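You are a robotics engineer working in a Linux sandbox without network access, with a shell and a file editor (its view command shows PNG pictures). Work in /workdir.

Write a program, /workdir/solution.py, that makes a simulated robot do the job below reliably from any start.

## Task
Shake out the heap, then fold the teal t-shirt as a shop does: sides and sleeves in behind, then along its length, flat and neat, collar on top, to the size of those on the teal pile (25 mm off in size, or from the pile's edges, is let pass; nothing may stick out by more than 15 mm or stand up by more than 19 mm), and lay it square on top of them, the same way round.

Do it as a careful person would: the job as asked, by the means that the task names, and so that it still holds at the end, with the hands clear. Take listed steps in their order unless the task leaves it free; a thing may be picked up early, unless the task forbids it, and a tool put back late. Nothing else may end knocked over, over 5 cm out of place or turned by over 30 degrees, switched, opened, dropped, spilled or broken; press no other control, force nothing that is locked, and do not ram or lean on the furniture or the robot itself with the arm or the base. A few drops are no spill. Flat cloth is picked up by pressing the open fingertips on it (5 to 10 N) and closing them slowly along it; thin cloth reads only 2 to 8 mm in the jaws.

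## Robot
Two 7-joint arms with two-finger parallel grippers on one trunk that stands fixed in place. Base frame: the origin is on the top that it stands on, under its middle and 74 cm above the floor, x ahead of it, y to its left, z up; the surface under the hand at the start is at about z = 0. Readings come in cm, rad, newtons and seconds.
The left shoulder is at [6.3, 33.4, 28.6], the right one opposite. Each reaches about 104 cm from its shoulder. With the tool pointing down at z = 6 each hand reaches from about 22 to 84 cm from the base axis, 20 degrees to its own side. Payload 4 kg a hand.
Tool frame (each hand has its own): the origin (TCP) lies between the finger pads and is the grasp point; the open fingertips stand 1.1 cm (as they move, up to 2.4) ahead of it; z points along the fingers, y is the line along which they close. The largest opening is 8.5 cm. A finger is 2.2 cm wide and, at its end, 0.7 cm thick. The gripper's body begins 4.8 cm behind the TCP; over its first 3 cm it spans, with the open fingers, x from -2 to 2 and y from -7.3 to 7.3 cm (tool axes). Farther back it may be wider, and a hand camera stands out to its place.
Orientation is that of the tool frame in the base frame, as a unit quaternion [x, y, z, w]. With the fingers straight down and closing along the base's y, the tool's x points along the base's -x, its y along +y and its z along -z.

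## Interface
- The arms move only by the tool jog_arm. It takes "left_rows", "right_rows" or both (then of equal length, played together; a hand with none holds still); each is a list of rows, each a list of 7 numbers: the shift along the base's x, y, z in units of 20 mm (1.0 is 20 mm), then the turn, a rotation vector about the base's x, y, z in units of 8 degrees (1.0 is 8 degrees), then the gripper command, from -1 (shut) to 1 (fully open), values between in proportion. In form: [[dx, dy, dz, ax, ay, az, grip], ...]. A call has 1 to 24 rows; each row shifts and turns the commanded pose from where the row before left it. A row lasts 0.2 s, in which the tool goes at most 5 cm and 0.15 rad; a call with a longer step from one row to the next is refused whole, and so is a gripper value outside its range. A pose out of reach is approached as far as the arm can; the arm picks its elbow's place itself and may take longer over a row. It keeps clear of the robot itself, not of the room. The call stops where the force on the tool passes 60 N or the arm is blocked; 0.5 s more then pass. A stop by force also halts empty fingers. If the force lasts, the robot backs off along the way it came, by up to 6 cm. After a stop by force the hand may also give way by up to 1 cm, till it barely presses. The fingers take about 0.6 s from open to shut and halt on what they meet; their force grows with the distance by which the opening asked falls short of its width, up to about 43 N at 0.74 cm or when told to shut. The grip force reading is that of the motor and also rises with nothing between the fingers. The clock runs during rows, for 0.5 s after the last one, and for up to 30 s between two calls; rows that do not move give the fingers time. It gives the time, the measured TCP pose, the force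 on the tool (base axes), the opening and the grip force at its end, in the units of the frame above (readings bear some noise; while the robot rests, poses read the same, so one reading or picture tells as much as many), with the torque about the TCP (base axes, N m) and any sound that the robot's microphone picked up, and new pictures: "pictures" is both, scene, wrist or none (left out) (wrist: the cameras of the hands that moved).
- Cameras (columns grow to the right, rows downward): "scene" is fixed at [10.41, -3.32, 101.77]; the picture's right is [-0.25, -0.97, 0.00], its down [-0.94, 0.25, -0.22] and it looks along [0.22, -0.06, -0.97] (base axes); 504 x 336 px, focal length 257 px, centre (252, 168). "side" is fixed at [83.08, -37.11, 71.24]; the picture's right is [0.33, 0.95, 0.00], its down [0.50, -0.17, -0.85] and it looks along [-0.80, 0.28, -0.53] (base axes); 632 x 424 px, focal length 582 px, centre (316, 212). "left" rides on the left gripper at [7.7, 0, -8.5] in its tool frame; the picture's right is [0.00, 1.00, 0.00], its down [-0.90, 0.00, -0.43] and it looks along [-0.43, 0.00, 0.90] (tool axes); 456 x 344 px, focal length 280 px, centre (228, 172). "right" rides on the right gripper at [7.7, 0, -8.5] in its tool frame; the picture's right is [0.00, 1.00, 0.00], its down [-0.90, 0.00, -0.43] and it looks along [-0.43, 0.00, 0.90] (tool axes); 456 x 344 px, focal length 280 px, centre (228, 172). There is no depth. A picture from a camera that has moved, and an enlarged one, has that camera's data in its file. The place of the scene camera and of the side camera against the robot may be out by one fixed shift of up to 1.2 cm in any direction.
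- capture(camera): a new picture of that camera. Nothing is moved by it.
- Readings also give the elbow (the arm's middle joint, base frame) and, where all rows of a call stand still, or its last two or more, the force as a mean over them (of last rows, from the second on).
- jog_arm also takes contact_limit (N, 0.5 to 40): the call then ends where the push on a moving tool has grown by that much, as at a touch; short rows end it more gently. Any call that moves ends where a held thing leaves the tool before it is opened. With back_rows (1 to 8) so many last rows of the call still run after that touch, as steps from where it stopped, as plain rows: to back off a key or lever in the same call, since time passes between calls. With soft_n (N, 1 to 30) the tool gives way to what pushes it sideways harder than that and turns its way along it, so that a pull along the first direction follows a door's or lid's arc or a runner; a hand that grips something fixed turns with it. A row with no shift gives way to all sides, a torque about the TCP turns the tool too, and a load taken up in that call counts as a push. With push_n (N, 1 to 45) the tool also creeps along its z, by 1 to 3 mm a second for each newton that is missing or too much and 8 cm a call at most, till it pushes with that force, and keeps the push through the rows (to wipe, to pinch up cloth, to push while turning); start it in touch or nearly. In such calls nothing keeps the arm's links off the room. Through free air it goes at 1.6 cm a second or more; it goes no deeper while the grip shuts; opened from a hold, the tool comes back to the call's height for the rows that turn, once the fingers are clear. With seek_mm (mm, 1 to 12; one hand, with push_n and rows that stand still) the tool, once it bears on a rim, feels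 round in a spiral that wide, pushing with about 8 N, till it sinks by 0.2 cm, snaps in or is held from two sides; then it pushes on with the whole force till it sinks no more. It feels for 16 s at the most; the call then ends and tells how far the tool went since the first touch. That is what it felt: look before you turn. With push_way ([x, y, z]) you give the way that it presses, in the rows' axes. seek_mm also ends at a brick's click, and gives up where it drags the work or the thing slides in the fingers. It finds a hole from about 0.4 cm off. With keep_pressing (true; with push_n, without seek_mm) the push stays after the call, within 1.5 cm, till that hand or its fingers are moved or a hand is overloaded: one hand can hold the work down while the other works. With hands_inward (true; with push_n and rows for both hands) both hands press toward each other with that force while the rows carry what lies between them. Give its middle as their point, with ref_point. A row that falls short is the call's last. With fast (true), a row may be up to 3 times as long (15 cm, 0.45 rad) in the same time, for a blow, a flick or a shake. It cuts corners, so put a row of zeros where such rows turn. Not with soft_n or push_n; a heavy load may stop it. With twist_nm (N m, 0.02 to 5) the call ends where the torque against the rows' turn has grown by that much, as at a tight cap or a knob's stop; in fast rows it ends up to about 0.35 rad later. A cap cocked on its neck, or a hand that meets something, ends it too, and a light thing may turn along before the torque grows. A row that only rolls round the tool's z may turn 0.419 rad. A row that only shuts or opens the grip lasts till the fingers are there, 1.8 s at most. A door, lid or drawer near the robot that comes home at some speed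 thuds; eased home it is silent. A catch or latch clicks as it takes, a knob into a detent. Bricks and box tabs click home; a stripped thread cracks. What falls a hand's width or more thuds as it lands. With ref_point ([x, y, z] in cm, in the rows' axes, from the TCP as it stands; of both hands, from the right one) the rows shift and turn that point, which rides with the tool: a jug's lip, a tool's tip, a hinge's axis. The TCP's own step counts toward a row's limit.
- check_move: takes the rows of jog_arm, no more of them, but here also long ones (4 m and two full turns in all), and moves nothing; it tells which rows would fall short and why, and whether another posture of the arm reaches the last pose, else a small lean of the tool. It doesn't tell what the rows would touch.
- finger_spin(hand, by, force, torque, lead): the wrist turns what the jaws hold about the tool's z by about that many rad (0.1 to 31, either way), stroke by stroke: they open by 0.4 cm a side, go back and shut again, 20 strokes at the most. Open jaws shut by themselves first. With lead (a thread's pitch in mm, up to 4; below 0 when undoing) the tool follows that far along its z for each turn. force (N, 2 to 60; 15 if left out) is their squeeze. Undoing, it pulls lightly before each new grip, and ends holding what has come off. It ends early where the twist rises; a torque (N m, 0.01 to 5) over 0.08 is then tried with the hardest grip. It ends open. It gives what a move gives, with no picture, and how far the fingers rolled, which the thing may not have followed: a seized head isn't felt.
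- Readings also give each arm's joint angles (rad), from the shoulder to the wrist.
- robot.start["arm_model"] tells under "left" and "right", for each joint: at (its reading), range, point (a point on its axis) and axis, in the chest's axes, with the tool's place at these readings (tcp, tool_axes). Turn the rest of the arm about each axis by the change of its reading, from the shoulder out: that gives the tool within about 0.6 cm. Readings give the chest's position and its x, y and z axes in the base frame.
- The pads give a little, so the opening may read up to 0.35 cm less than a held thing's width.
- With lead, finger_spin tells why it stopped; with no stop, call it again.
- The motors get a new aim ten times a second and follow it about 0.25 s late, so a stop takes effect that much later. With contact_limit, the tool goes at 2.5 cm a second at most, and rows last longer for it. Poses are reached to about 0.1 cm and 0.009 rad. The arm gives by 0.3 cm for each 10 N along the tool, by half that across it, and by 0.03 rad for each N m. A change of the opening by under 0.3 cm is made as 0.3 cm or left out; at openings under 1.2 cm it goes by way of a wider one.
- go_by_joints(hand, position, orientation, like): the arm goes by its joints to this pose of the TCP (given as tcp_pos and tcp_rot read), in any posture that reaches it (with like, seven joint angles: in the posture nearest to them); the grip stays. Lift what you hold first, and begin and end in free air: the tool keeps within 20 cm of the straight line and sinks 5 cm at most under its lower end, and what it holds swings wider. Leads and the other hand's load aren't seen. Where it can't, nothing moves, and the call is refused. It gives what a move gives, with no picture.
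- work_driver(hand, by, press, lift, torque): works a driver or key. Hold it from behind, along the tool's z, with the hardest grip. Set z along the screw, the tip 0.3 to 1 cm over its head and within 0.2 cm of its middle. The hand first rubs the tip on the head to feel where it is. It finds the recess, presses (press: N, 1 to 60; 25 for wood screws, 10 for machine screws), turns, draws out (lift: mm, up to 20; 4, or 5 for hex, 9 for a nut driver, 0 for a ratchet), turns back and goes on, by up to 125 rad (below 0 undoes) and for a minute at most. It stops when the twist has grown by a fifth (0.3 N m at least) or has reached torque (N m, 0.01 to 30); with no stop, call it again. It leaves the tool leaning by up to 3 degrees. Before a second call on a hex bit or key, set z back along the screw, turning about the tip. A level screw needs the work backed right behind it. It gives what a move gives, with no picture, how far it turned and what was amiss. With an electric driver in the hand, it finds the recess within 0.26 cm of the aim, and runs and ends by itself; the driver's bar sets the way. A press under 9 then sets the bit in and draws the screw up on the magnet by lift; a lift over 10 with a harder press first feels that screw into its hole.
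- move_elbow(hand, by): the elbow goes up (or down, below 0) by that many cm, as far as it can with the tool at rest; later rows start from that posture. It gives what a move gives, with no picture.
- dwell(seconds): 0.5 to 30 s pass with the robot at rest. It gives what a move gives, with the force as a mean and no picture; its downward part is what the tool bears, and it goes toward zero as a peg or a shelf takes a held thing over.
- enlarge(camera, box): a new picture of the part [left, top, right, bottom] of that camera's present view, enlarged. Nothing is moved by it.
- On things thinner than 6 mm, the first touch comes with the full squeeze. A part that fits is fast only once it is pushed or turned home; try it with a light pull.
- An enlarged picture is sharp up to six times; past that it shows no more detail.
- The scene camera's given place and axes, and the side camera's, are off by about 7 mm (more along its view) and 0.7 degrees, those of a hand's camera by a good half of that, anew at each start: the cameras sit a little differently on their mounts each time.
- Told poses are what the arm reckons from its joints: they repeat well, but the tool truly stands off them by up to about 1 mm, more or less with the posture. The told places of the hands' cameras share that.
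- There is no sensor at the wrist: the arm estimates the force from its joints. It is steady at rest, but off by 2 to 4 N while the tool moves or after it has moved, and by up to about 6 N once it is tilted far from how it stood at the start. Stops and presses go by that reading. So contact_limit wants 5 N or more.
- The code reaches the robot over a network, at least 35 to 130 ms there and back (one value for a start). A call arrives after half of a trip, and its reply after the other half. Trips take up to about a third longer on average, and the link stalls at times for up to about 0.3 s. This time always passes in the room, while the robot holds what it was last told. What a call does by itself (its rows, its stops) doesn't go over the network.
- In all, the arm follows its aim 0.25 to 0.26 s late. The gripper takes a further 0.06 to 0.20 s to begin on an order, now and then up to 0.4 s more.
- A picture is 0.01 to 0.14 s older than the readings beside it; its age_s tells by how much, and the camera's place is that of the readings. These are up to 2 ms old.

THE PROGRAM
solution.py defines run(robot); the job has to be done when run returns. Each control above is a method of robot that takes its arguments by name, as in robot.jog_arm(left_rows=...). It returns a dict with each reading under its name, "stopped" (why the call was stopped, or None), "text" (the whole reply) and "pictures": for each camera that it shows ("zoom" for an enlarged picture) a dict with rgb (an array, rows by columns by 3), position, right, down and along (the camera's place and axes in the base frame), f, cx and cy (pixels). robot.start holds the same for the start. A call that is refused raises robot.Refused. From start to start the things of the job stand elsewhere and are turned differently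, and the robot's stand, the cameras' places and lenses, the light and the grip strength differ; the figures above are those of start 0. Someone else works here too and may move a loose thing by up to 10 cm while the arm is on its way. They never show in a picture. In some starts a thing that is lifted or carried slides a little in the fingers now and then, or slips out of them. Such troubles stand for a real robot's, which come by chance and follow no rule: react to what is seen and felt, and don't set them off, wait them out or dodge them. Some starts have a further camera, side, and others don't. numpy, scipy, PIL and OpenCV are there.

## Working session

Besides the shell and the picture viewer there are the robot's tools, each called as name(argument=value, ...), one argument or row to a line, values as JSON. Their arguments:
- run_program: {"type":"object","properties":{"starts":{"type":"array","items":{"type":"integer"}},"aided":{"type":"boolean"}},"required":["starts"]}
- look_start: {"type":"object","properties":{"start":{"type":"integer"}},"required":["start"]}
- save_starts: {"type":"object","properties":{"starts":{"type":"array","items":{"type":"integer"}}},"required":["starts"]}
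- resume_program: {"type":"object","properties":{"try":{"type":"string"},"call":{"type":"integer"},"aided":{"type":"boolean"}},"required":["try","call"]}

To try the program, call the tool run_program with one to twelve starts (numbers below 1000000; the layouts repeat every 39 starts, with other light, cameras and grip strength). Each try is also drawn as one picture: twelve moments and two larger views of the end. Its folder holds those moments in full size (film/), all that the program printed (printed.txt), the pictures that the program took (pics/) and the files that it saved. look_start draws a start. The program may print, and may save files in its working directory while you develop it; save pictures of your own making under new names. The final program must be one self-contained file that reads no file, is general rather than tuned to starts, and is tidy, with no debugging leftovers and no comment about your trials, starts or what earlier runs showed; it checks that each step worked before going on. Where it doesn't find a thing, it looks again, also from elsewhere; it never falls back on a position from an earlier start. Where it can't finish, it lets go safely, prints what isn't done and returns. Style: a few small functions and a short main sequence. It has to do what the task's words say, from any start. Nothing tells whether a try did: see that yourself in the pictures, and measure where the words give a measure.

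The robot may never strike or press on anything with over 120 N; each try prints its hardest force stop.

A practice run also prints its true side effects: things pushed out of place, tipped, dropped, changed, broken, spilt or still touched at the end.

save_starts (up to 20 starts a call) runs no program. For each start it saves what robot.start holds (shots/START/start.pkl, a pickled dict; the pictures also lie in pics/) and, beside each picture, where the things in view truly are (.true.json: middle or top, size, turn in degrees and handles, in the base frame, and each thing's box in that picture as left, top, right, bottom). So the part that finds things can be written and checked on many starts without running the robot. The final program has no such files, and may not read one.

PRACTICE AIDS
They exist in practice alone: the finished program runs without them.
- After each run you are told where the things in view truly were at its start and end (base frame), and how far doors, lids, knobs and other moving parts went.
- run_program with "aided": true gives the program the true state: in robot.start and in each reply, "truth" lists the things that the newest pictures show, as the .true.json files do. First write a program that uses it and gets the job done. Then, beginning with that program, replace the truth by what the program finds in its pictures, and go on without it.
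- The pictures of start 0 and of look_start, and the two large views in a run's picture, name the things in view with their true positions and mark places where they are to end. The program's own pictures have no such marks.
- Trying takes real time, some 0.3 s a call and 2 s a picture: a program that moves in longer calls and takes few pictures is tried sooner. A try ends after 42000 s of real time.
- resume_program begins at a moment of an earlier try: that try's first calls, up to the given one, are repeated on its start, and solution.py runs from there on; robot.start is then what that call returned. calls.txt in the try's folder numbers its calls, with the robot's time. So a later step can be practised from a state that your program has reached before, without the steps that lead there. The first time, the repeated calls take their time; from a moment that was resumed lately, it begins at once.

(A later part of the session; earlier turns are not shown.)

```bash
cd /workdir; cat src/arms.py
```

```text
# ---------------------------------------------------------------- moving

def grip_for(opening):
    return opening / 4.25 - 1


def tip_ahead(opening):
    """How far the fingertips stand ahead of the TCP."""
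    return 1.1 + 1.3 * np.sqrt(1 - (opening / 8.5) ** 2)


class Arms:
    """The two arms. A leg of a move maps hands to (place, orientation or camera heading, grip)."""

    def __init__(self, robot):
        self.robot, self.state = robot, robot.start
        self.grip = {hand: 1.0 for hand in HANDS}
        self.wish = {hand: self.rot(hand) for hand in HANDS}

    def pos(self, hand):
        return np.array(self.state[hand + "_tcp_pos"], float)

    def rot(self, hand):
        return Rotation.from_quat(self.state[hand + "_tcp_rot"])

    def go(self, hand, p, rot):
        self.wish[hand], rot = rot, aim(hand, p, rot)
        self.state = self.robot.go_by_joints(hand=hand, position=[float(c) for c in p], orientation=rot.as_quat().tolist(),
                                             like=posture(hand, p, rot).tolist())

    def jog(self, rows, may_stop=False, **options):
        self.state = self.robot.jog_arm(**{hand + "_rows": np.array(r, float).tolist() for hand, r in rows.items()}, **options)
        self.grip.update({hand: r[-1][6] for hand, r in rows.items()})
        if self.state["stopped"] and not may_stop:
            raise Trouble(self.state["stopped"])

    def move(self, *legs, step=4.5, **options):
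        hands = [hand for hand in HANDS if any(hand in leg for leg in legs)]
        now = {hand: (self.pos(hand), self.rot(hand), self.grip[hand]) for hand in hands}
        rows = {hand: [] for hand in hands}
        for leg in legs:
            changes, count = {}, 1
            for hand in hands:
                before = (now[hand][0], self.wish[hand], now[hand][2])
                p, self.wish[hand], grip = (*leg.get(hand, ()), *before[len(leg.get(hand, ())):])
                rot = aim(hand, p, self.wish[hand])
                shift, turn = np.subtract(p, now[hand][0]), (rot * now[hand][1].inv()).as_rotvec(degrees=True)
                changes[hand], now[hand] = np.r_[shift / 2, turn / 8], (np.asarray(p, float), rot, grip)
                count = max(count, int(np.ceil(max(np.linalg.norm(shift) / step, np.linalg.norm(turn) / 8))))
            for hand in hands:
                rows[hand] += [[*changes[hand] / count, now[hand][2]]] * count
        for first in range(0, len(rows[hands[0]]), 24):
            self.jog({hand: rows[hand][first:first + 24] for hand in hands}, **options)
        for hand in hands:
            if np.linalg.norm(self.pos(hand) - now[hand][0]) > 2.5:
                note("SHORT", hand=hand, want=now[hand][0])
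                raise Trouble(f"the {hand} hand did not get to its place")

    def set_grip(self, hands, grip):
        self.jog({hand: [[0] * 6 + [grip]] for hand in hands}, may_stop=True)

    def squeeze(self, hands):
        """Shut anew where the fingers have halted on the cloth's bulk."""
        for opening in (0.5, 1.0, 0.5):
            weak = [hand for hand in hands if self.state[hand + "_grasp_force"] < 16]
            if weak:
                self.jog({hand: [[0] * 6 + [grip] for grip in (grip_for(opening), -1)] for hand in weak}, may_stop=True)
                note("regrip", opening=opening)

    def feel_height(self, hand, p):
        """The height of what lies under p, by touch."""
        self.move({hand: (at_height(p, 14), 0, -1)})
        self.jog({hand: [[0, 0, -0.25, 0, 0, 0, -1]] * 24}, may_stop=True, contact_limit=6)
        height = self.pos(hand)[2] - tip_ahead(0)
        self.move({hand: (at_height(p, 20),)})
        return height

    def picture(self, hand):
        return self.robot.capture(camera=hand)["pictures"][hand]

    def look(self, hand, eye, target, top=(1.0, 0.0, 0.0), grip=1.0):
        self.move({hand: (*view_pose(eye, target, top), grip)})
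        return self.picture(hand)

    def check_hold(self, hands):
        for hand in hands:
            if self.state[hand + "_width"] < 0.1:
                raise Trouble(f"the {hand} hand holds no cloth")

    def pinch(self, targets, opening=5.0, level=0.3, creep=np.zeros(3)):
        """Press the open fingertips on the cloth at each hand's (place, orientation) and draw them together.

        The hands shift by creep as they shut.
        """
        above, poses = (by_tips({hand: (at_height(p, level + tip_ahead(opening) + z), rot) for hand, (p, rot) in targets.items()}, ROLL) for z in (4.0, -2.0))
        self.move({hand: (*pose, grip_for(opening)) for hand, pose in above.items()})
        self.move(poses, step=2.5)
        gaps = np.r_[np.linspace(opening, 0.75, 1 + int((opening - 0.75) / 0.8)), 0]
        rows = [[*creep * (before - gap) / opening / 2, 0, 0, 0, grip_for(gap)] for before, gap in zip(gaps, gaps[1:])]
        self.jog({hand: rows for hand in targets}, push_n=7, push_way=[0, 0, -1])
        self.squeeze(targets)

    def take(self, targets, least=None, inward=np.zeros(3), opening=5.0, **options):
        """Pinch, and again a little farther in where the jaws hold less than least."""
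        for _ in range(3):
            self.pinch(targets, opening, **options)
            note("took", widths=[self.state[hand + "_width"] for hand in HANDS])
            targets = {hand: (p + inward, rot) for hand, (p, rot) in targets.items()
                       if self.state[hand + "_width"] < (least or {}).get(hand, 0.1)}
            if not targets:
                return
            opening += 1.0
            self.set_grip(targets, grip_for(opening))
            self.move({hand: (self.pos(hand) + 5 * UP,) for hand in targets})
        raise Trouble("the fingers do not get hold of all layers")

    def release(self, hands, sweep=np.zeros(3), opening=3.5, rise=16):
        """Let go; with sweep, the fingers lay the held edge over that way as they leave."""
        self.set_grip(hands, grip_for(opening))
        aside = {hand: self.pos(hand) + sweep for hand in hands}
        self.move({hand: (aside[hand],) for hand in hands}, {hand: (aside[hand] + 6 * UP,) for hand in hands},
                  {hand: (aside[hand] + rise * UP + 0.4 * rise * way(0),) for hand in hands}, step=2.5)

    def shake(self, hands, times):
        self.jog({hand: [[0, 0, dz, 0, 0, 0, -1] for dz in (-3.5, 0, 3.5, 0) * times] for hand in hands}, fast=True)
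        self.check_hold(hands)

    def stretch(self, most):
        """Draw the right hand away until the cloth between the hands is taut, then ease it."""
        self.jog({"right": [[0, -0.5, 0, 0, 0, 0, -1]] * most}, may_stop=True, contact_limit=5)
        self.check_hold(HANDS)
        return self.pos("right")[1] + 1.0
```

```bash
cd /workdir; cat src/main.py
```

```text
# ---------------------------------------------------------------- looking round

def find_pile(arms):
    """The pile's rectangle, the height of its top and the table's far end."""
    for x, y in ((38, 26), (46, 8), (34, 44), (50, 26)):
        try:
            middle = box_round(Plan(arms.look("left", [x, y, 70], [x - 2, y, 0]), 3.0).keep_pile()).middle
            break
        except Trouble:
            continue
    else:
        raise Trouble("no pile of folded shirts is in sight")
    top = arms.feel_height("left", middle)
    pic = arms.look("left", at_height(middle, 58) + [2, 0, 0], middle - [6, 0, 0])
    pile = box_round(Plan(pic, top - 0.7).keep_pile())
    pile.top, pile.far = top, table_end(Plan(pic, 0.0), 0, (pile.middle[1] - 45, pile.middle[1] - 20))
    pile.hem_y = pile.middle[1] - 23
    return pile


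def see_shirt(pic, pile, z=0.5):
    plan = Plan(pic, z)
    pile_seen = SimpleNamespace(**vars(pile))
    pile_seen.middle = pile.middle + (pile.middle - at_height(plan.eye)) * 0.5 * pile.top / (plan.eye[2] - pile.top)
    return plan.keep(~plan.inside(pile_seen, 1.5))


def overview(arms, pile):
    y = pile.hem_y - 33
    arms.move({"left": ([42, pile.middle[1] + 6, 38], 0, 1), "right": ([44, min(y, -25), 38], 0, -1)})
    plan = see_shirt(arms.look("right", [39, y, 73], [37, y, 0], grip=-1), pile)
    arms.go("right", [46, -40, 36], -20)
    return plan


def find_tip(arms, pile, middle):
    """A place just inside the end of cloth that sticks out farthest from the heap, and the way that it points."""
    eye = np.array([max(middle[0], 34), middle[1], 55])
    plan = see_shirt(arms.look("right", eye, at_height(middle) - [3, 0, 0], at_height(eye) - [6, -33, 0]), pile, 1.0)
    middle, rim = plan.xyz[plan.cloth].mean(0), plan.rim()
    reach = np.linalg.norm(rim - middle, axis=1)
    tip = rim[np.linalg.norm(rim - rim[reach.argmax()], axis=1) < 1.5].mean(0)
    out = unit(tip - middle)
    return tip - 2.8 * out, bearing(out)


def facing(hand, p, heading):
    """Of heading and its opposite, the one that puts the camera on the side away from the arm's base."""
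    outward = bearing(np.subtract(p, [6, 33 * SIDE[hand], 0]))
    return outward + (heading - outward + 90) % 180 - 90


def find_collar(plan, shoulders=((3.5, -13), (3.5, 13))):
    """The middle of the collar's points, the way to the hem and the way to the far side."""
    origin, heading, score = plan.fit([shoulders[0], *COLLAR, shoulders[1]], range(66, 115, 3))
    note("collar", neck=origin + 2.2 * way(heading), heading=heading, score=score, yellow=plan.yellow.sum() * CELL ** 2)
    if score < 0.55:
        raise Trouble("the collar does not lie open")
    return origin, way(heading), way(heading - 90)


# ---------------------------------------------------------------- shaking out

def level_hand(heading):
    return tool(way(heading), -UP)


def lift_heap(arms, pile):
    plan = overview(arms, pile)
    arms.go("left", [58, 40, 27], level_hand(-100))
    p, heading = find_tip(arms, pile, plan.xyz[plan.cloth].mean(0))
    arms.take({"right": (p, facing("right", p, heading))}, inward=-1.5 * way(heading))
    arms.move({"right": (at_height(p, 20),)}, {"right": ([44, -8, 60], 30)}, {"right": ([45, -8, 99], 30)})
    arms.shake(["right"], 1)


def catch_lowest(arms):
    """Take the hanging cloth's lowest tip with the left hand; gives the hanging length."""
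    holder, ahead = arms.pos("right"), way(-88)
    for _ in range(3):
        arms.move({"left": ([59, 16, 27], level_hand(-115), 1)})
        first = lowest_ray(arms.picture("left"), holder)
        arms.move({"left": (sum(first) - 17 * ahead + 1.8 * UP, level_hand(-88))})
        tip = meeting_point([first, lowest_ray(arms.picture("left"), holder)])
        note("tip", first=sum(first), tip=tip)
        if np.linalg.norm(tip - sum(first)) < 14:
            arms.move({"left": (tip - 9 * ahead + 2 * UP,)}, {"left": (tip + 0.5 * ahead + 2 * UP,)}, step=3)
            arms.set_grip(["left"], -1)
            arms.squeeze(["left"])
            if arms.state["left_width"] > 0.1:
                return np.linalg.norm(holder - tip)
            arms.move({"left": (tip - 15 * ahead, level_hand(-88), 1)})
    raise Trouble("the lowest tip was not caught")


def lay_diagonal(arms, pile, length):
    """Shake the shirt between both hands, lay it down toward the robot and free the right hand."""
    x0, left = min(55, pile.far - 10), pile.hem_y - 1
    x1, right = max(22, x0 - 30), left - min(68, length - 7)

    def both(x, z):
        return {"left": ([x, left, z], 70), "right": ([x, right, z], 0)}

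    arms.move({"right": ([44, (right - 8) / 2, 80], 10), "left": ([46, left, 42], tool([0.4, -0.8, -1], way(80)))}, both(x0, 54))
    arms.shake(HANDS, 1)
    arms.move(both(x0 - 1, 44), both(x1, 13))
    arms.set_grip(["right"], 0.2)
    arms.move({"right": ([x1 + 6, right + 4, 30], -10, 1)})
    return see_shirt(arms.look("right", [x0 - 3, right + 26, 54], [x0 - 9, right + 26, 0]), pile)


def along_y(left, right, camera=-90, rise=0.0):
    """Legs for two hands that hold a line of the shirt across the robot."""
    return lambda x, z: {"left": ([x, left, z + rise], camera), "right": ([x, right, z], -90)}


def take_shoulder(arms, pile, plan):
    """With the hem's corner in the left hand, take the shoulder on the same side and lift both."""
    origin, heading, score = plan.fit(SLEEVE, range(90, 181, 3))
    note("diagonal", neck=origin + 2.2 * way(heading), heading=heading, score=score, yellow=plan.yellow.sum() * CELL ** 2)
    if score < 0.55:
        raise Trouble("no sleeve lies open")
    p, left = origin + 8.8 * way(heading) + 21 * way(heading - 90), pile.hem_y - 1
    arms.take({"right": (p, heading - 180)})
    arms.move({"right": (p + [-3, -6, 18], heading - 190), "left": ([33, left, 26], 70)}, along_y(left, left - 54, 70, 1.5)(44, 59))
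    return along_y(left, arms.stretch(9), 70, 1.5)


def draw_over_edge(arms, pile, both, x):
    """Shake the shirt by the held line and draw it over the table's far edge, so that it lies flat with that line at x."""
    arms.move(both(46, 58))
    arms.shake(HANDS, 1)
    arms.move(both(pile.far + 8, 54), both(pile.far + 9, 27), both(pile.far - 11, 20), both(x + 3, 7), both(x, 3.5))
    arms.release(HANDS)
    return overview(arms, pile)


def take_far_line(arms, pile, plan, half):
    """Pinch the flat shirt at the shoulder and the hem, half from its middle, and lift that line."""
    origin, u, far = find_collar(plan, ((4.3, -15), (3.5, 13)))
    side = plan.edge(plan.edge(origin + 30 * u + 5 * far, u) - 8 * u, far)
    half = min(half, pile.far - 4 - max(origin[0], side[0] - HALF_HEM))
    on_line = side - (HALF_HEM + 0.3 - half) * far
    shoulder = origin + (0.42 * half) * u + half * far
    u = unit(on_line - shoulder)
    hem = plan.edge(on_line - 8 * u, u) - 2.5 * u
    note("line", side=side, shoulder=shoulder, hem=hem, length=np.linalg.norm(hem - shoulder))
    if not 50 < np.linalg.norm(hem - shoulder) < 63:
        raise Trouble("the shirt does not lie flat")
    arms.take({"left": (hem, bearing(-u)), "right": (shoulder, bearing(-u))}, {"left": 0.22}, -1.5 * u)
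    length, left = (arms.pos("left") - arms.pos("right")) @ u, pile.hem_y - 2.5
    slack = along_y(left, left - length + 1)
    arms.move(slack((shoulder[0] + hem[0]) / 2 - 6, 20), slack(48, 57))
    return along_y(left, left - length - 2)


# ---------------------------------------------------------------- folding

def sleeve_end(plan, pile, origin, u, far):
    """The place to pinch the far sleeve: just inside its tip, or short of the table's edge."""
    cloth = plan.xyz[plan.cloth]
    cloth = cloth[(cloth[:, 0] < pile.far - 2.5) & ((cloth - origin) @ u < 34)]
    along, out = (cloth - origin) @ u, (cloth - origin) @ far
    tip = along[out > out.max() - 1.5]
    return origin + min(tip.min() + 2.5, tip.mean()) * u + (out.max() - (V.side_in + 0.4 if np.ptp(tip) < 9 else 1.3)) * far


def fold_far_side(arms, pile, plan):
    origin, u, far = find_collar(plan, ((4.3, -15), (3.0, 12)))
    near = [plan.edge(origin + d * u, -far) for d in (9, 59)]
    corner = plan.edge(plan.edge(origin + 40 * u + 14 * far, u) - V.side_end * u, far)
    grips = {"right": sleeve_end(plan, pile, origin, u, far), "left": corner - V.side_in * far}
    note("half", near=[(n - origin) @ far for n in near], grips=[[(p - origin) @ u, (p - origin) @ far] for p in grips.values()])
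    heading = bearing(near[1] - near[0]) - 90
    far = way(heading)
    arms.take({hand: (p, heading - 90) for hand, p in grips.items()}, inward=-0.7 * far, opening=V.side_open)
    beyond = {hand: (p - near[0]) @ far - V.width for hand, p in grips.items()}

    def both(turn):
        leg = {}
        for hand, p in grips.items():
            r = beyond[hand] - (V.side_open / 2 + 1.5) * turn / 180
            shift = (r * np.cos(np.radians(turn)) - beyond[hand]) * far
            z = 3.2 + (V.side_z - 3.2) * turn / 180 + 0.8 * max(r, 4) * np.sin(np.radians(turn))
            leg[hand] = (at_height(p + shift, z), pitched(heading, heading - 90, V.lean * turn / 180))
        return leg

    arms.move(*[both(turn) for turn in range(30, 181, 30)], step=3.5)
    arms.release(HANDS, -V.sweep * far, V.side_let)
    return overview(arms, pile)


def fold_length(arms, pile, plan):
    """Take the strip's hem, draw the strip up to the pile and lay the hem on the shoulders."""
    origin, u, far = find_collar(plan)
    sides = {d: [plan.edge(origin + d * u + 6 * far * (s > 0), s * far) for s in (1, -1)] for d in (8, 14, 22, 54, 62)}
    note("strip", widths=[np.linalg.norm(a - b) for a, b in sides.values()], mids=[((a + b) / 2 - origin) @ far for a, b in sides.values()])
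    low, half = np.mean(sides[62], 0), np.linalg.norm(np.subtract(*sides[62])) / 2 - V.hem_in
    u = unit(low - np.mean(sides[8], 0))
    far = way(bearing(u) - 90)
    ends = {hand: plan.edge(low - SIDE[hand] * (half - 1) * far, u) - SIDE[hand] * far for hand in HANDS}
    note("hem", ends=[(p - origin) @ u for p in ends.values()])
    grips = {hand: (p - (V.hem_bite - V.hem_open / 2) * u, pitched(bearing(-u), bearing(far), V.hem_tilt)) for hand, p in ends.items()}
    arms.move(by_tips({hand: (p + 13 * UP, rot) for hand, (p, rot) in grips.items()}, ROLL))
    arms.take(grips, dict.fromkeys(HANDS, 0.22), -0.5 * u, V.hem_open, level=0.6, creep=-V.hem_creep * V.hem_open / 2 * u)
    peek("hemgrip", HANDS)
    y = min(pile.middle[1] - 52, -16)
    x = min(42, pile.far - 17)

    def both(middle, z, heading=-90, pitch=0):
        return by_tips({hand: (at_height(middle, z) - SIDE[hand] * (half + 0.3) * way(heading + 90),
                               pitched(heading, heading + 90, max(pitch, -V.hem_lean_left) if hand == "left" else pitch)) for hand in HANDS})

    arms.move(both([x, low[1] + 8], 12.5), both([x + 1, y + 46], 29.5, pitch=-15))
    arms.move(both([x + 1, y + 35], 27.5), both([x, y + 26], 23.5), both([x, y + 18], 18.5), step=3.5)
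    origin, u, far = find_collar(see_shirt(arms.picture("right"), pile, 0.7), ((3.0, -12), (3.0, 12)))
    last = origin + (V.hem_at + V.hem_bite) * u
    arms.move(both(last + 4 * u, 9.5, bearing(-u), -8), both(last, V.hem_z, bearing(-u), -V.hem_lean), step=3)
    peek("hem", ("right",))
    arms.set_grip(HANDS, grip_for(V.hem_let))
    arms.move(*[both(last - V.hem_sweep * u, V.hem_z + z, bearing(-u), -V.hem_lean) for z in (0, 5)], step=2.5)
    arms.move({"right": ([46, -48, 24], 0, 1), "left": ([38, y + 16, 24], 0, 1)})
    return look_at_packet(arms, pile, origin + 18 * u, bearing(u))


def look_at_packet(arms, pile, middle, heading):
    """The folded shirt's rectangle on the table; its heading, near the given one, runs from the collar to the fold."""
    plan = see_shirt(arms.look("left", at_height(middle, 50) + [2, 0, 0], middle - [4, 0, 0]), pile, 1.3)
    box = box_round(plan)
    if way(box.heading) @ way(heading) < 0:
        box.heading = bearing(-way(box.heading))
    note("packet", box=box)
    box.plan = plan
    return box


def slide_beside_pile(arms, pile, box):
    """Press on the folded shirt with both hands and slide it round to lie beside the pile, the same way round."""
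    goal = pile.middle - (pile.width / 2 + box.width / 2 + V.gap) * way(pile.heading + 90)
    for _ in range(3):
        turn = pile.heading - box.heading
        note("slide", off=goal - box.middle, turn=turn)
        if abs(turn) < 4 and np.linalg.norm(goal - box.middle) < 1.8:
            break

        def both(share, z):
            middle, heading = box.middle + share * (goal - box.middle), box.heading + share * turn
            middle[1] -= min(4, abs(turn) / 15) * np.sin(np.pi * share)
            return {hand: (at_height(middle + along * way(heading) + SIDE[hand] * V.press_half * way(heading + 90), z), heading - 90, 1)
                    for hand, along in (("left", 9.5), ("right", -3.5))}

        arms.move({"left": both(0, 16)["left"]}, both(0, 12))
        arms.move(both(0, 2.4), step=2.5)
        arms.move(both(0, 2.4), both(0, 2.4), *[both(share, 2.4) for share in np.linspace(0.125, 1, 8)], step=V.press_step, push_n=V.press, push_way=[0, 0, -1])
        arms.move(both(1, 12), {"right": ([44, goal[1] - 44, 24], -30), "left": ([44, goal[1] + 6, 24], 0)})
        box = look_at_packet(arms, pile, goal, pile.heading)
        if not (33 < box.length < 42 and 25 < box.width < 33):
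            raise Trouble("the folded shirt has lost its shape")
    return box


def turn_onto_pile(arms, pile, box):
    """Take the folded shirt by its outer side and turn it over onto the pile like a page."""
    u, v, n = way(box.heading), way(box.heading + 90), way(pile.heading + 90)
    far_hand = "left" if np.hypot(pile.middle[0] + 8, 80 - pile.middle[1]) < 76 else "right"
    along = {hand: box.length / 2 - V.fold_in if hand == far_hand else V.collar_in - box.length / 2 for hand in HANDS}
    edges = {hand: box.plan.edge(box.middle + a * u, -v) for hand, a in along.items()}
    widths = {hand: (box.plan.edge(box.middle + a * u, v) - edges[hand]) @ v for hand, a in along.items()}
    note("edges", far_hand=far_hand, widths=list(widths.values()), edges=[(e - box.middle) @ v for e in edges.values()])
    grips = {hand: (p + (V.bite - V.opening / 2) * v, pitched(box.heading + 90, box.heading, V.tilt)) for hand, p in edges.items()}
    above = by_tips({hand: (at_height(p, 10), rot) for hand, (p, rot) in grips.items()}, ROLL)
    arms.move({"left": above["left"], "right": ([46, above["right"][0][1] - 28, 16],)}, above)
    arms.take(grips, dict.fromkeys(HANDS, 0.3), 0.5 * v, V.opening, level=1.1, creep=V.creep * V.opening / 2 * v)
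    peek("grip", HANDS)
    start = {hand: at_height(arms.pos(hand) + arms.rot(hand).apply([0, 0, 2.4])) for hand in HANDS}
    end = {hand: pile.middle + (a + np.sign(a) * V.taut) * way(pile.heading) + (widths[hand] / 2 - V.bite + V.over) * n for hand, a in along.items()}

    def both(turn, beyond=0.0, above=0.0):
        share, rise = (1 - np.cos(np.radians(turn))) / 2, abs(np.sin(np.radians(turn))) ** 0.7
        share -= 0.05 * np.sin(np.radians(turn))
        leg = {}
        for hand in HANDS:
            p = start[hand] + share * (end[hand] - start[hand]) + beyond * n
            p[2] = 1 + (pile.top + V.low - 1) * turn / 180 + (V.apex - 3.5) * rise + above
            lean = -V.put_lean if hand == "left" else V.put_lean_right
            rot = aim(hand, p + 2.4 * UP, pitched(pile.heading + 90, pile.heading, V.tilt + (lean - V.tilt) * turn / 180), PITCH)
            leg[hand] = (p + 1.2 * max(0, rot.apply(UP) @ n) * turn / 180 * UP, rot)
        return by_tips(leg)

    arms.move(*[both(turn) for turn in (15, 35, 60, 90)], step=V.roll_step)
    peek("roll")
    arms.move(*[both(turn) for turn in (115, 135, 155, 170, 180)], step=V.roll_step)
    peek("put", ("side", *HANDS))
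    arms.set_grip(HANDS, grip_for(V.put_open))
    arms.move(both(180, V.put_sweep), both(180, V.put_sweep, 6), both(180, -3, 18), step=2.5)


def pat_down(arms, pile, gap=1.2):
    """Pat the folds along both sides and the far end with the open fingertips."""
    e, n, z = way(pile.heading), way(pile.heading + 90), pile.top + tip_ahead(8.5) + gap
    legs = []
    spots = [(x, 12, 90) for x in (-9, -4.8, 7.5, 11.7)] + [(16, 9, 0)]
    for x, half, camera in spots:
        def both(h):
            return {hand: (at_height(pile.middle + x * e + SIDE[hand] * half * n, z + h), pile.heading + camera, 1) for hand in HANDS}
        if not legs:
            arms.move(both(14))
        legs += [both(6), both(0), both(0), both(6)]
    arms.move(*legs, step=3)
    arms.move(both(16))


def do_job(robot):
    arms = Arms(robot)
    arms.go("right", [45, -50, 45], 0)
    arms.go("left", [44, 12, 48], -20)
    pile = find_pile(arms)
    note("pile", pile=pile)
    lift_heap(arms, pile)
    length = catch_lowest(arms)
    note("caught", length=length)
    plan = lay_diagonal(arms, pile, length)
    near = np.clip(pile.far - 52, 15, 22)
    plan = draw_over_edge(arms, pile, take_shoulder(arms, pile, plan), near)
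    if plan.yellow.sum() * CELL ** 2 < 20:
        plan = draw_over_edge(arms, pile, take_far_line(arms, pile, plan, 20.2), near)
    plan = draw_over_edge(arms, pile, take_far_line(arms, pile, plan, 14.3), near)
    plan = fold_far_side(arms, pile, plan)
    box = fold_length(arms, pile, plan)
    box = slide_beside_pile(arms, pile, box)
    turn_onto_pile(arms, pile, box)
    inspect(arms, pile, "end")
    if V.pat:
        pat_down(arms, pile)
        inspect(arms, pile, "pat")
```

```bash
cd /workdir; cat src/dev.py; cat src/plan.py; cat src/ident.py | head -30; cat tools/fake.py; cat tools/build.sh
```

```text
# ================================================================ development only
import sys, time, pickle
V = SimpleNamespace()
def L(*a):
    with open("log.txt", "a") as f: print(*a, file=f)
def fmt(x):
    if isinstance(x, SimpleNamespace): return "{" + " ".join(f"{k}={fmt(v)}" for k, v in vars(x).items()) + "}"
    try: return str(np.round(np.asarray(x, float), 2 if np.ndim(x) == 0 else 1).tolist())
    except Exception: return str(x)
def note(tag, **k):
    L("##", tag, " ".join(f"{a}={fmt(b)}" for a, b in k.items()))
    if tag == "pile":
        L("## true", [(t["centre"], t["yaw"]) for t in SPY.piles or []])
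class Spy:
    def __init__(s, robot):
        s.r = robot; s.start = robot.start; s.Refused = robot.Refused; s.n = 0; s.t0 = time.time(); s.truth = None; s.piles = None; s.tag = None; s.last = robot.start
    def __getattr__(s, name):
        def call(**k):
            fr, st = sys._getframe(1), []
            while fr and fr.f_code.co_name not in ("run", "do_job"):
                st.append(fr.f_code.co_name); fr = fr.f_back
            st = [x for x in st[::-1] if x not in ("jog", "picture")]
            r = getattr(s.r, name)(**k); s.n += 1
            T = r.get("truth") or []
            for t in T:
                if t["name"] == "teal t-shirt": s.truth = t
            P = [t for t in T if t["name"].startswith("folded")]
            if P: s.piles = P
            if name in ("capture", "enlarge"):
                tag = (s.tag or "-".join(st[:2])) + "_" + k["camera"]
                pic = r["pictures"]["zoom" if name == "enlarge" else k["camera"]]
                t = s.truth
                L(f"{s.n} PIC {tag}", *([t["own_corners"], "neck", t["neck"], "open", t["lies_open"], "top", t["top_z"], "box", t["corners"]] if t else []))
            else:
                s.last = r
                L(f"{s.n} {'/'.join(st)} t={r['t']} real={time.time()-s.t0:.0f}", *[f"| {r[h+'_tcp_pos']} F{r[h+'_force']} w{r[h+'_width']}/{r[h+'_grasp_force']}" for h in HANDS], "STOP " + r["stopped"] if r.get("stopped") else "")
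            return r
        return call
def peek(tag, cams=("scene", "side")):
    SPY.tag = tag
    for c in cams:
        try: SPY.capture(camera=c)
        except SPY.Refused: pass
    SPY.tag = None
def inspect(arms, pile, tag):
    m = pile.middle
    arms.move({"right": ([42, -25, 35], 10, 1), "left": ([42, m[1] + 4, 35], 0, 1)})
    for i, dx in enumerate((-4, 8)):
        SPY.tag = f"{tag}{i}"; arms.look("left", [m[0] + dx, m[1], 50], [m[0] - 6 + dx / 3, m[1], 0])
    peek(tag, ("side",))
    arms.move({"right": ([m[0] + 2, m[1] - 44, 26], tool([0, 0.5, -1], [0, -1, 0]))})
    SPY.tag = tag + "low"; arms.look("right", [m[0] + 2, m[1] - 46, 11], [m[0], m[1], 2], [0, 0, -1]); SPY.tag = None
    arms.move({"right": ([42, -25, 35], -20, 1)})
def run(robot):
    global SPY
    SPY = Spy(robot); sid = ident(robot)
    vars(V).update(DEFAULT); vars(V).update(PLAN.get(sid, {})); L("start", sid, vars(V))
    try: (globals().get("test_job") or do_job)(SPY)
    except Trouble as e:
        L("TROUBLE", e); print("trouble", e); peek("trouble")
DEFAULT = dict(width=27.0, lean=25, sweep=6.5, side_open=4.0, side_in=1.7, side_end=2.3, side_z=3.7, side_let=2.0,
               hem_in=2.0, hem_open=5.0, hem_bite=4.0, hem_tilt=8, hem_creep=1.0, hem_at=5.0, hem_z=1.8, hem_lean=25, hem_lean_left=10, hem_sweep=7.0, hem_let=2.0,
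               gap=3.5, press=6, press_half=10.5, press_step=2.0,
               fold_in=3.7, collar_in=8.7, bite=4.2, opening=5.5, tilt=8, creep=1.0, taut=0.3, over=0.0, apex=16, low=1.8, put_lean=25, put_lean_right=20, roll_step=2.5, put_open=2.5, put_sweep=6.5, pat=0)
STD = dict(tilt=0, creep=0, opening=5.0, bite=5.7)
PLAN = {0: dict(pat=1), 19: dict(press=4, apex=13), 21: dict(hem_bite=3.2, hem_open=4, hem_sweep=6, apex=22, pat=1), 12: dict(press=8, bite=3.4, opening=4.5, pat=1),
        2: dict(tilt=12, low=2.3), 7: dict(STD, side_open=3.2, side_in=1.4, pat=1), 25: dict(press_step=1.2, hem_tilt=0, hem_creep=0, hem_bite=5.0, hem_at=4.0), 8: dict(apex=13, side_sweep=8, sweep=8),
        6: dict(STD, press=8), 13: dict(hem_bite=3.2, hem_open=4, hem_sweep=6), 23: dict(press=4, tilt=12), 30: dict(press=8, apex=20, side_open=3.2, side_in=1.4)}
TAB = {0: [45.85, 3.22, 42.8, -45.82], 1: [43.41, 15.15, 43.07, -16.12], 2: [36.86, 39.98, 37.59, 1.73], 3: [43.07, 33.29, 36.89, -7.21], 4: [43.82, 13.88, 49.22, -23.18], 5: [49.42, 37.08, 45.38, -7.46], 6: [42.96, 43.7, 45.31, -8.19], 7: [41.95, 18.85, 43.34, -15.34], 8: [45.74, 4.85, 39.75, -23.18], 9: [54.08, 5.15, 47.2, -26.95], 10: [54.32, 1.07, 42.46, -49.26], 11: [45.81, -3.98, 42.53, -46.04], 12: [43.65, 14.51, 43.44, -15.19], 13: [54.33, -2.36, 51.03, -52.29], 14: [45.88, -2.32, 44.43, -46.37], 15: [39.38, 23.8, 37.31, -4.86], 16: [40.93, 20.89, 48.79, -24.1], 17: [42.51, 17.5, 48.9, -23.66], 18: [53.99, 5.89, 41.99, -40.49], 19: [44.72, 43.97, 37.62, -0.09], 20: [36.62, 8.64, 39.6, -23.52], 21: [45.56, -6.23, 48.21, -48.0], 22: [45.79, -4.6, 42.93, -54.49], 23: [54.35, 0.28, 45.16, -43.51], 24: [44.61, 11.06, 36.22, -28.39], 25: [45.74, 4.62, 47.58, -39.05], 26: [40.21, 36.51, 37.62, -1.16], 27: [45.91, -2.25, 38.53, -49.43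], 28: [53.94, 6.87, 36.43, -28.15], 29: [45.34, 7.81, 45.01, -30.49], 30: [44.05, 13.21, 41.05, -20.75], 31: [54.22, 4.1, 36.91, -27.52], 32: [42.21, 18.1, 41.51, -19.69], 33: [42.32, 17.95, 48.9, -23.71], 34: [45.65, 5.14, 48.44, -45.26], 35: [44.32, 12.06, 52.16, -40.94], 36: [45.34, 7.88, 33.53, -31.49], 37: [43.29, 15.58, 43.01, -16.27], 38: [45.95, 0.2, 40.59, -43.33]}
def ident(robot):
    s = robot.start; v = np.array(s["left_tcp_pos"][:2] + s["right_tcp_pos"][:2])
    return min(TAB, key=lambda i: np.linalg.norm(v - TAB[i]))
"""kinematic dry run with schematic pictures: checks that code runs, poses have margin and arms keep apart"""
import sys,pickle,numpy as np,os,json,glob,cv2
sys.path.insert(0,'/workdir/tools'); from common import project
from scipy.spatial.transform import Rotation as Rot
os.makedirs('/tmp/dry',exist_ok=True)
src=open('/workdir/solution.py').read()
LIM = np.array([3.05, 2.19, 3.05, 2.53, 3.05, 2.04, 3.05])
def layout(sid):
    T={'p':dict(centre={8:[50,37],25:[42.4,35]}.get(sid),yaw=88)}
    for f in glob.glob(f'/workdir/shots/{sid}/pics/*.true.json'):
        for t in json.load(open(f))['things']:
            if t['name']=='teal t-shirt': T['s']=t
            elif t['name'].startswith('folded') and t['centre'][2]>2: T['p']=t
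    return T
def balls(h,p,R):
    q=G['posture'](h,p,R); s=G['SIDE'][h]; M=R.as_matrix(); p=np.array(p); S=np.array([6,33*s,28.57]); az=-s*q[0]
    E=S+42.08*np.array([np.sin(q[1])*np.cos(az),np.sin(q[1])*np.sin(az),np.cos(q[1])]); W=p-30.95*M[:,2]
    o=[(a+(b-a)*t,r) for a,b,r in ((S*[1,1,0],S,4.6),(S,E,5.5),(E,W,4.8),(W,p-8*M[:,2],4.6)) for t in np.linspace(0,1,10)]
    o+=[(p+M@[7.7,0,-9.5],3),(p,1.5),(p+M@[0,4.5,-6],2.5),(p+M@[0,-4.5,-6],2.5)]
    return np.array([x[0] for x in o]),np.array([x[1] for x in o])
def stack():
    fr,st=sys._getframe(1),[]
    while fr: st.append(fr.f_code.co_name); fr=fr.f_back
    return st
TOP=[(2,-9.7),(0,-7.7),(1.7,-4.5),(2.2,0),(1.7,4.5),(0,7.7),(2,9.7)]
HALF=[(6.8,20.8),(17.3,36),(29.8,29.6),(28.4,24.3),(67.5,22.7)]
MIR=lambda l:[(u,-v) for u,v in l[::-1]]
STAGES=('lay_diagonal','draw_over_edge','fold_far_side','fold_length','turn_onto_pile')
class R:
    dry=1
    class Refused(Exception): pass
    def __init__(s,sid):
        s.start=pickle.load(open(f'/workdir/shots/{sid}/start.pkl','rb')); s.s=dict(s.start); s.t=0; s.bad={}; T=layout(sid)
        s.p=np.array(T['p']['centre'][:2]); s.yaw=T['p']['yaw']-90; s.far=57+5*np.ceil((s.p[0]-37.5)/5)
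        s.heap=np.array(T['s']['centre'][:2]); s.tip=np.array(T['s']['own_corners'][2][:2]); s.rel={}; s.stage='heap'; s.drags=0; s.O=None
    def out(s): s.s=dict(s.s,t=round(s.t,1)); return s.s
    def flag(s,k,v,info):
        st=[x for x in stack() if x not in('flag','chk','jog_arm','call','jog','move','go_by_joints')]; i=max(i for i,x in enumerate(st) if x in('do_job','test_job')); k=('/'.join(st[:i][::-1][:3]),k)
        if k not in s.bad or v<s.bad[k][0]: s.bad[k]=(round(float(v),2),info)
    def chk(s):
        B={}
        for h in ('left','right'):
            p,R=s.s[h+'_tcp_pos'],Rot.from_quat(s.s[h+'_tcp_rot']); q=G['posture'](h,p,R); m=min((LIM-abs(q)).min(),q[3]-0.3); s.s[h+'_joint angles']=q.tolist()
            if s.t>7 and not m>0.03: s.flag('lim '+h,m if m==m else -9,(np.round(p).tolist(),np.round(q,1).tolist()))
            if s.t>7 and q[1]<-0.25 and s.s[h+'_width']==0.4 and 'overview' not in stack(): s.flag('q2 '+h,q[1],np.round(p).tolist())
            B[h]=balls(h,p,R); c,r=B[h]; g=(np.hypot(c[:,0],c[:,1])-r-np.where(c[:,2]<8,7,3)).min()
            if s.t>7 and g<3: s.flag('pole '+h,g,np.round(p).tolist())
            g=(np.linalg.norm(c[30:,None]-c[:10],axis=2)-r[30:,None]-r[:10]).min()
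            if g<3: s.flag('base '+h,g,np.round(p).tolist())
            g=(c[30:41,2]-r[30:41]).min()
            if g<1: s.flag('table '+h,g,np.round(p).tolist())
        g=(np.linalg.norm(B['left'][0][:,None]-B['right'][0],axis=2)-B['left'][1][:,None]-B['right'][1]); ij=np.unravel_index(g.argmin(),g.shape); g=g.min()
        if g<3 and s.t>7: s.flag('arms',g,[np.round(s.s[h+'_tcp_pos']).tolist() for h in B]+[int(i) for i in ij])
    def go_by_joints(s,hand,position,orientation,like=None):
        s.s=dict(s.s); s.s[hand+'_tcp_pos']=position; s.s[hand+'_tcp_rot']=orientation; s.t+=4; s.chk(); return s.out()
    def jog_arm(s,**k):
        s.s=dict(s.s); n=max(len(k.get(h+'_rows') or []) for h in ('left','right')); assert 0<n<=24
        if 'contact_limit' in k: n=n*5//9
        for i in range(n):
            for h in ('left','right'):
                rows=k.get(h+'_rows')
                if not rows: continue
                r=np.array(rows[i]); f=3 if k.get('fast') else 1
                assert np.linalg.norm(r[:3])*2<=5*f and np.radians(np.linalg.norm(r[3:6])*8)<=0.15*f and -1<=r[6]<=1,r
                s.s[h+'_tcp_pos']=(np.array(s.s[h+'_tcp_pos'])+2*r[:3]).round(3).tolist()
                s.s[h+'_tcp_rot']=(Rot.from_rotvec(np.radians(8*r[3:6]))*Rot.from_quat(s.s[h+'_tcp_rot'])).as_quat().tolist()
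                if s.s[h+'_width']<=0.4 and r[6]>-0.9 and 'set_grip' in stack():
                    st=stack(); p=np.array(s.s[h+'_tcp_pos'][:2])
                    for name in STAGES:
                        if name in st: s.stage=name; s.rel[h]=p; s.drags+=(name=='draw_over_edge' and h=='right'); break
                s.s[h+'_width']=max(0.4,(r[6]+1)*4.25); s.s[h+'_grasp_force']=30
            s.chk()
        s.t+=0.5+0.2*n; return s.out()
    def capture(s,camera):
        if camera not in('left','right'): return dict(s.out(),pictures={camera:None})
        R_=Rot.from_quat(s.s[camera+'_tcp_rot']); p=np.array(s.s[camera+'_tcp_pos'])
        c=dict(position=p+R_.apply([7.7,0,-8.5]),right=R_.apply([0,1,0]),down=R_.apply([-0.9023,0,-0.4311]),along=R_.apply([-0.4311,0,0.9023]),f=280,cx=228,cy=172)
        im=np.full((344,456,3),(70,55,30),np.uint8); way=G['way']; TEAL=(40,125,130); YEL=(220,190,70)
        def poly(P,col):
            P=np.array(P,float); P=np.concatenate([a+(b-a)*np.linspace(0,1,20)[:,None] for a,b in zip(P,np.roll(P,-1,0))]); P=P[(P-c['position'])@c['along']>2]
            if len(P)>2: cv2.fillPoly(im,[np.int32(np.clip(project(c,P),-4000,4000)*8-4)],col,shift=3)
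        def shirt(O,h,out,z,up=0):
            f=lambda l:[np.minimum(np.r_[O[:2],z]+u*way(h)+v*way(h+90),[s.far+1,99,99]) for u,v in l]
            poly(f(out),TEAL)
            if up: poly(f([(24,-8),(28.5,-8),(28.5,8),(24,8)]),YEL)
        poly([(-10,s.p[1]-97,0),(s.far,s.p[1]-97,0),(s.far,s.p[1]+25,0),(-10,s.p[1]+25,0)],(190,190,180))
        shirt(s.p-18.6*way(s.yaw)[:2],s.yaw,TOP+[(4,14.3),(37.2,14.3),(37.2,-14.3),(4,-14.3)],3.9,1)
        L=np.array(s.s['right_tcp_pos']); st=stack(); rect=lambda l:TOP+[(4,13.5),(l,13.5),(l,-13.5),(4,-13.5)]
        if 'catch_lowest' in st: poly([L,L+[9,0,-40],L+[6,0,-62],L+[4,3,-71],L+[-8,0,-55],L+[-7,0,-30]],TEAL)
        elif s.stage=='heap':
            a=G['bearing'](s.tip-s.heap); poly([np.r_[s.tip,0]]+[np.r_[s.heap,0]+11*way(a+t) for t in range(30,340,20)],TEAL)
        elif s.stage=='lay_diagonal': shirt(s.rel['right']+[19,9],137,TOP+HALF+MIR(HALF),0.3)
        elif s.stage=='draw_over_edge' and s.drags<3: shirt(s.rel['right']+[19,-8.8],91,TOP+[(6.8,21),(67.5,22.7)]+MIR(HALF),0.3,s.drags==2)
        elif s.stage=='draw_over_edge': s.O=s.rel['right']+[13,-6]; shirt(s.O,90,TOP+[(4,13.5),(67.5,13.5)]+MIR(HALF),0.3)
        elif s.stage=='fold_far_side' and 'overview' in st: shirt(s.O,90,rect(67.5),0.3)
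        elif s.stage=='fold_far_side': s.O=L[:2]+[-15.5,-20.5]; shirt(s.O,82,rect(36),0.3)
        elif s.stage=='fold_length' and 'slide_beside_pile' in st: shirt(s.p-32*way(s.yaw+90)[:2]-18*way(s.yaw)[:2],s.yaw+1,rect(36.5),1.3)
        elif s.stage=='fold_length': shirt(s.O,82,rect(36.5),1.3)
        else: shirt(s.p-18.3*way(s.yaw)[:2],s.yaw,rect(36.5),6,1)
        return dict(s.out(),pictures={camera:dict(c,rgb=im)})
    def dwell(s,seconds): s.t+=seconds; return s.out()
os.chdir('/tmp/dry')
for sid in map(int,sys.argv[1:]):
    open('log.txt','w'); G={}; exec(src,G); r=R(sid); G['run'](r); print('start',sid,'time',round(r.t),r.stage)
    for k,v in r.bad.items(): print('   ',k,v)
cd /workdir; cat src/core.py src/arms.py src/main.py src/dev.py src/ident.py src/plan.py > solution.py
```

```bash
cd /workdir; cp -r src old/src16; sed -n '/^def fold_far_side/,$p' old/src15/main.py; grep -n "abreast" -A18 old/src15/core.py | head -50; cat old/src15/plan.py; ls runs | tail -15
```

```text
def fold_far_side(arms, pile, plan):
    origin, u, far = find_collar(plan, ((4.3, -15), (3.0, 12)))
    near = [plan.edge(origin + d * u, -far) for d in (9, 59)]
    corner = plan.edge(plan.edge(origin + 40 * u + 14 * far, u) - 2.8 * u, far)
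    grips = {"right": sleeve_end(plan, pile, origin, u, far), "left": corner - 2.2 * far}
    note("half", near=[(n - origin) @ far for n in near], grips=[[(p - origin) @ u, (p - origin) @ far] for p in grips.values()])
    heading = bearing(near[1] - near[0]) - 90
    far = way(heading)
    arms.pinch({hand: (p, heading - 90) for hand, p in grips.items()})
    beyond = {hand: (p - near[0]) @ far - V.width for hand, p in grips.items()}

    def both(turn):
        leg = {}
        for hand, p in grips.items():
            r = beyond[hand] - V.short * turn / 180
            shift = (r * np.cos(np.radians(turn)) - beyond[hand]) * far
            leg[hand] = (at_height(p + shift, 3.2 + turn / 200 + 0.8 * max(r, 4) * np.sin(np.radians(turn))), pitched(heading, heading - 90, V.lean * turn / 180))
        return leg

    arms.move(*[both(turn) for turn in range(30, 181, 30)], step=3.5)
    peek("side", ("side",))
    arms.release(HANDS, {hand: -V.sweep * far for hand in HANDS}, 2.5)
    return overview(arms, pile)


def abreast(middle, z, heading, half, camera=90, pitch=0, apart=0):
    """A leg for two hands side by side across heading; their cameras are turned from it by camera, their wrists leant apart."""
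    return {hand: (at_height(middle, z) + SIDE[hand] * half * way(heading + 90),
                   Rotation.from_euler("x", -SIDE[hand] * apart, degrees=True) * pitched(heading, heading + camera, pitch)) for hand in HANDS}


def fold_length(arms, pile, plan):
    """Take the strip's hem, draw the strip up to the pile and lay the hem on the shoulders."""
    origin, u, far = find_collar(plan)
    sides = {d: [plan.edge(origin + d * u + 6 * s * far * (s > 0), s * far) for s in (1, -1)] for d in (8, 14, 22, 44, 54, 62)}
    note("strip", widths=[np.linalg.norm(a - b) for a, b in sides.values()], mids=[((a + b) / 2 - origin) @ far for a, b in sides.values()])
    low = np.mean(sides[62], 0)
    u = unit(low - np.mean(sides[8], 0))
    half, camera = (V.hem_half, 90) if V.hem == "u" else (np.linalg.norm(np.subtract(*sides[62])) / 2 - V.hem_open / 2 + 0.6, V.hem_cam)
    grips = abreast(low, 0, bearing(-u), half, camera, V.hem_tilt)
    grips = {hand: (plan.edge(p, u) - (V.hem_open / 2 - 0.8 if V.hem == "u" else 2.0) * u, rot) for hand, (p, rot) in grips.items()}
    note("hem", ends=[(p - origin) @ u for p, _ in grips.values()])
    arms.move({hand: (p + 16 * UP, rot) for hand, (p, rot) in grips.items()})
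    arms.pinch(grips, V.hem_open, 0.6)
    y = max(pile.middle[1] - 53, -23)
    x = min(39 + 0.5 * (y + 23), 43, pile.far - 17)

    def both(middle, z, heading=-90, pitch=0, apart=14):
        return abreast(middle, z, heading, half, camera, pitch, apart)

    arms.move(both([x + 1, low[1] + 8], 15), both([x + 2, y + 46], 32, pitch=-10))
    peek("drawn")
    arms.move(both([x + 1, y + 35], 30), both([x, y + 26], 26), both([x, y + 18], 21), step=3.5)
    origin, u, far = find_collar(see_shirt(arms.picture("left"), pile, 0.7), ((3.0, -12), (3.0, 12)))
    arms.move(both(origin + (V.hem_at + 7) * u, 12, bearing(-u), -5, 8), both(origin + (V.hem_at + 3) * u, 4.2, bearing(-u), -V.hem_lean, 3), step=3)
    peek("hem", ("side",))
    arms.release(HANDS, {hand: -V.hem_sweep * u for hand in HANDS}, 2.5 if V.hem == "u" else 4.5, rise=7)
    arms.move({"right": ([36, -42, 22], 0, 1), "left": ([46, y + 16, 22], 0, 1)})
    return see_shirt(arms.look("left", at_height(origin + 12 * u + 2 * far, 46), origin + 12 * u - 3 * far), pile, 1.0)


def lay_on_pile(arms, pile, plan):
    """Take all layers at the shoulders, lift the folded shirt and lay it on the pile, front up."""
    origin, u, far = find_collar(plan)
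    sides = {d: [plan.edge(origin + d * u, s * far) for s in (1, -1)] for d in (8, 14, 20, 26)}
    note("packet", widths=[np.linalg.norm(a - b) for a, b in sides.values()], mids=[((a + b) / 2 - origin) @ far for a, b in sides.values()])
    middle, heading = origin + far * ((np.mean(sides[8] + sides[14], 0) - origin) @ far), bearing(-u)

    def both(p, z, heading, pitch=0, apart=12):
        return abreast(p, z, heading, V.half, 90, pitch, apart)

    arms.move({"left": both(middle + 8 * u, 14, heading)["left"]})
    arms.pinch(both(middle + (V.outer + V.opening / 2) * u, 0, heading, -V.tilt, 0), V.opening, 1.2, V.force)
    peek("clamp", ("side",))
    e, top, hang = way(pile.heading), pile.top, V.hang
    end = pile.middle + 18.1 * e
    arms.move(both(middle + 12 * u + 4 * far, 15, heading), both([48, middle[1] + 24], top + hang - 3, 0.7 * heading), step=3.5)
    peek("lifted")
    arms.move(both([52, pile.middle[1] - 8], top + hang + 3, 0.3 * heading, 10), both(end + V.beyond * e, top + hang + 3, pile.heading, 20), step=3)
    peek("over", ("side",))
    last = end - V.rest * e
    pitch = np.clip(2 * (last[0] - 25), 0, V.pitch)
    arms.move(both(end + (V.beyond - 1) * e, top + hang - 1.5, pile.heading, 20), both(end + (V.beyond - 9) * e, top + hang - 9, pile.heading, 25),
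              both(last + 4 * e, top + 8.5, pile.heading, pitch, 5), both(last, top + V.low, pile.heading, pitch, 3), step=2.5)
    peek("put", ("side",))
    arms.release(HANDS, {hand: -V.put_sweep * e for hand in HANDS}, V.put_open)


def pat_down(arms, pile, gap=1.3):
    """Pat the folds along both sides and the far end with the open fingertips."""
    e, n, z = way(pile.heading), way(pile.heading + 90), pile.top + tip_ahead(8.5) + gap
    legs = []
    spots = [(x, 12, 90) for x in (-10, -5.8, 7, 11.2)] + [(16.5, 9, 0)]
    for x, half, camera in spots:
        def both(h):
            return {hand: (at_height(pile.middle + x * e + SIDE[hand] * half * n, z + h), pile.heading + camera, 1) for hand in HANDS}
        if not legs:
            arms.move(both(14))
        legs += [both(6), both(0), both(0), both(6)]
    arms.move(*legs, step=3)
    arms.move(both(16))


def do_job(robot):
    arms = Arms(robot)
    arms.go("right", [45, -50, 45], 0)
    arms.go("left", [44, 12, 48], -20)
    pile = find_pile(arms)
    note("pile", pile=pile)
    lift_heap(arms, pile)
    length = catch_lowest(arms)
    note("caught", length=length)
    plan = lay_diagonal(arms, pile, length)
    near = np.clip(pile.far - 52, 15, 22)
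    plan = draw_over_edge(arms, pile, take_shoulder(arms, pile, plan), near)
    if plan.yellow.sum() * CELL ** 2 < 20:
        plan = draw_over_edge(arms, pile, take_far_line(arms, pile, plan, 20.2), near)
    plan = draw_over_edge(arms, pile, take_far_line(arms, pile, plan, V.ridge), near, V.ridge_sweep)
    plan = fold_far_side(arms, pile, plan)
    plan = fold_length(arms, pile, plan)
    lay_on_pile(arms, pile, plan)
    inspect(arms, pile, "end")
DEFAULT = dict(last=2.3, regrip=(1.0, 1.0), taut=2.0, ridge=14.3, ridge_sweep=0.0, width=27.0, short=4.0, lean=25, sweep=4.0,
               hem="u", hem_half=10.0, hem_open=5.0, hem_tilt=4, hem_at=4.5, hem_cam=0, hem_lean=12, hem_sweep=4.0,
               half=10.5, outer=1.0, opening=7.5, tilt=4, force=7, hang=31.0, beyond=1.0, rest=29.5, pitch=20, low=4.0, put_sweep=5.0, put_open=3.0)
PLAN = {
 0: {},
 19: dict(hem_tilt=0, tilt=0, opening=6.5),
 23: dict(hem_tilt=8, tilt=10, opening=7.5),
 6: dict(hem="v", hem_cam=180, hem_tilt=0, hem_open=6.0),
 21: dict(hem="v", hem_cam=180, hem_tilt=0, hem_open=7.0, half=9.6),
 13: dict(hem_at=6.0, opening=8.3, hem_open=6.0),
 12: dict(hem_sweep=0.0, put_sweep=0.0, sweep=0.0, hem_at=3.0),
 8: dict(ridge_sweep=3.0, hem_open=4.0, half=9.6),
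 25: dict(hem_lean=25, pitch=30, put_open=4.5),
 30: dict(hem_lean=0, hem_sweep=6.0, pitch=5, put_sweep=7.0),
 2: dict(hem_at=7.5, opening=6.0, outer=0.0),
 7: dict(hem_half=11.0, half=11.5, force=10),
}
for i, sid in enumerate(PLAN):
    PLAN[sid].update(last=(2.3, 0.75)[i % 2], regrip=((0.45, 1.0), (0.7, 1.0), (1.0, 1.0))[i % 3])
015_start6
015_start7
015_start8
016_start0
016_start12
016_start13
016_start19
016_start2
016_start21
016_start23
016_start25
016_start30
016_start6
016_start7
016_start8
```

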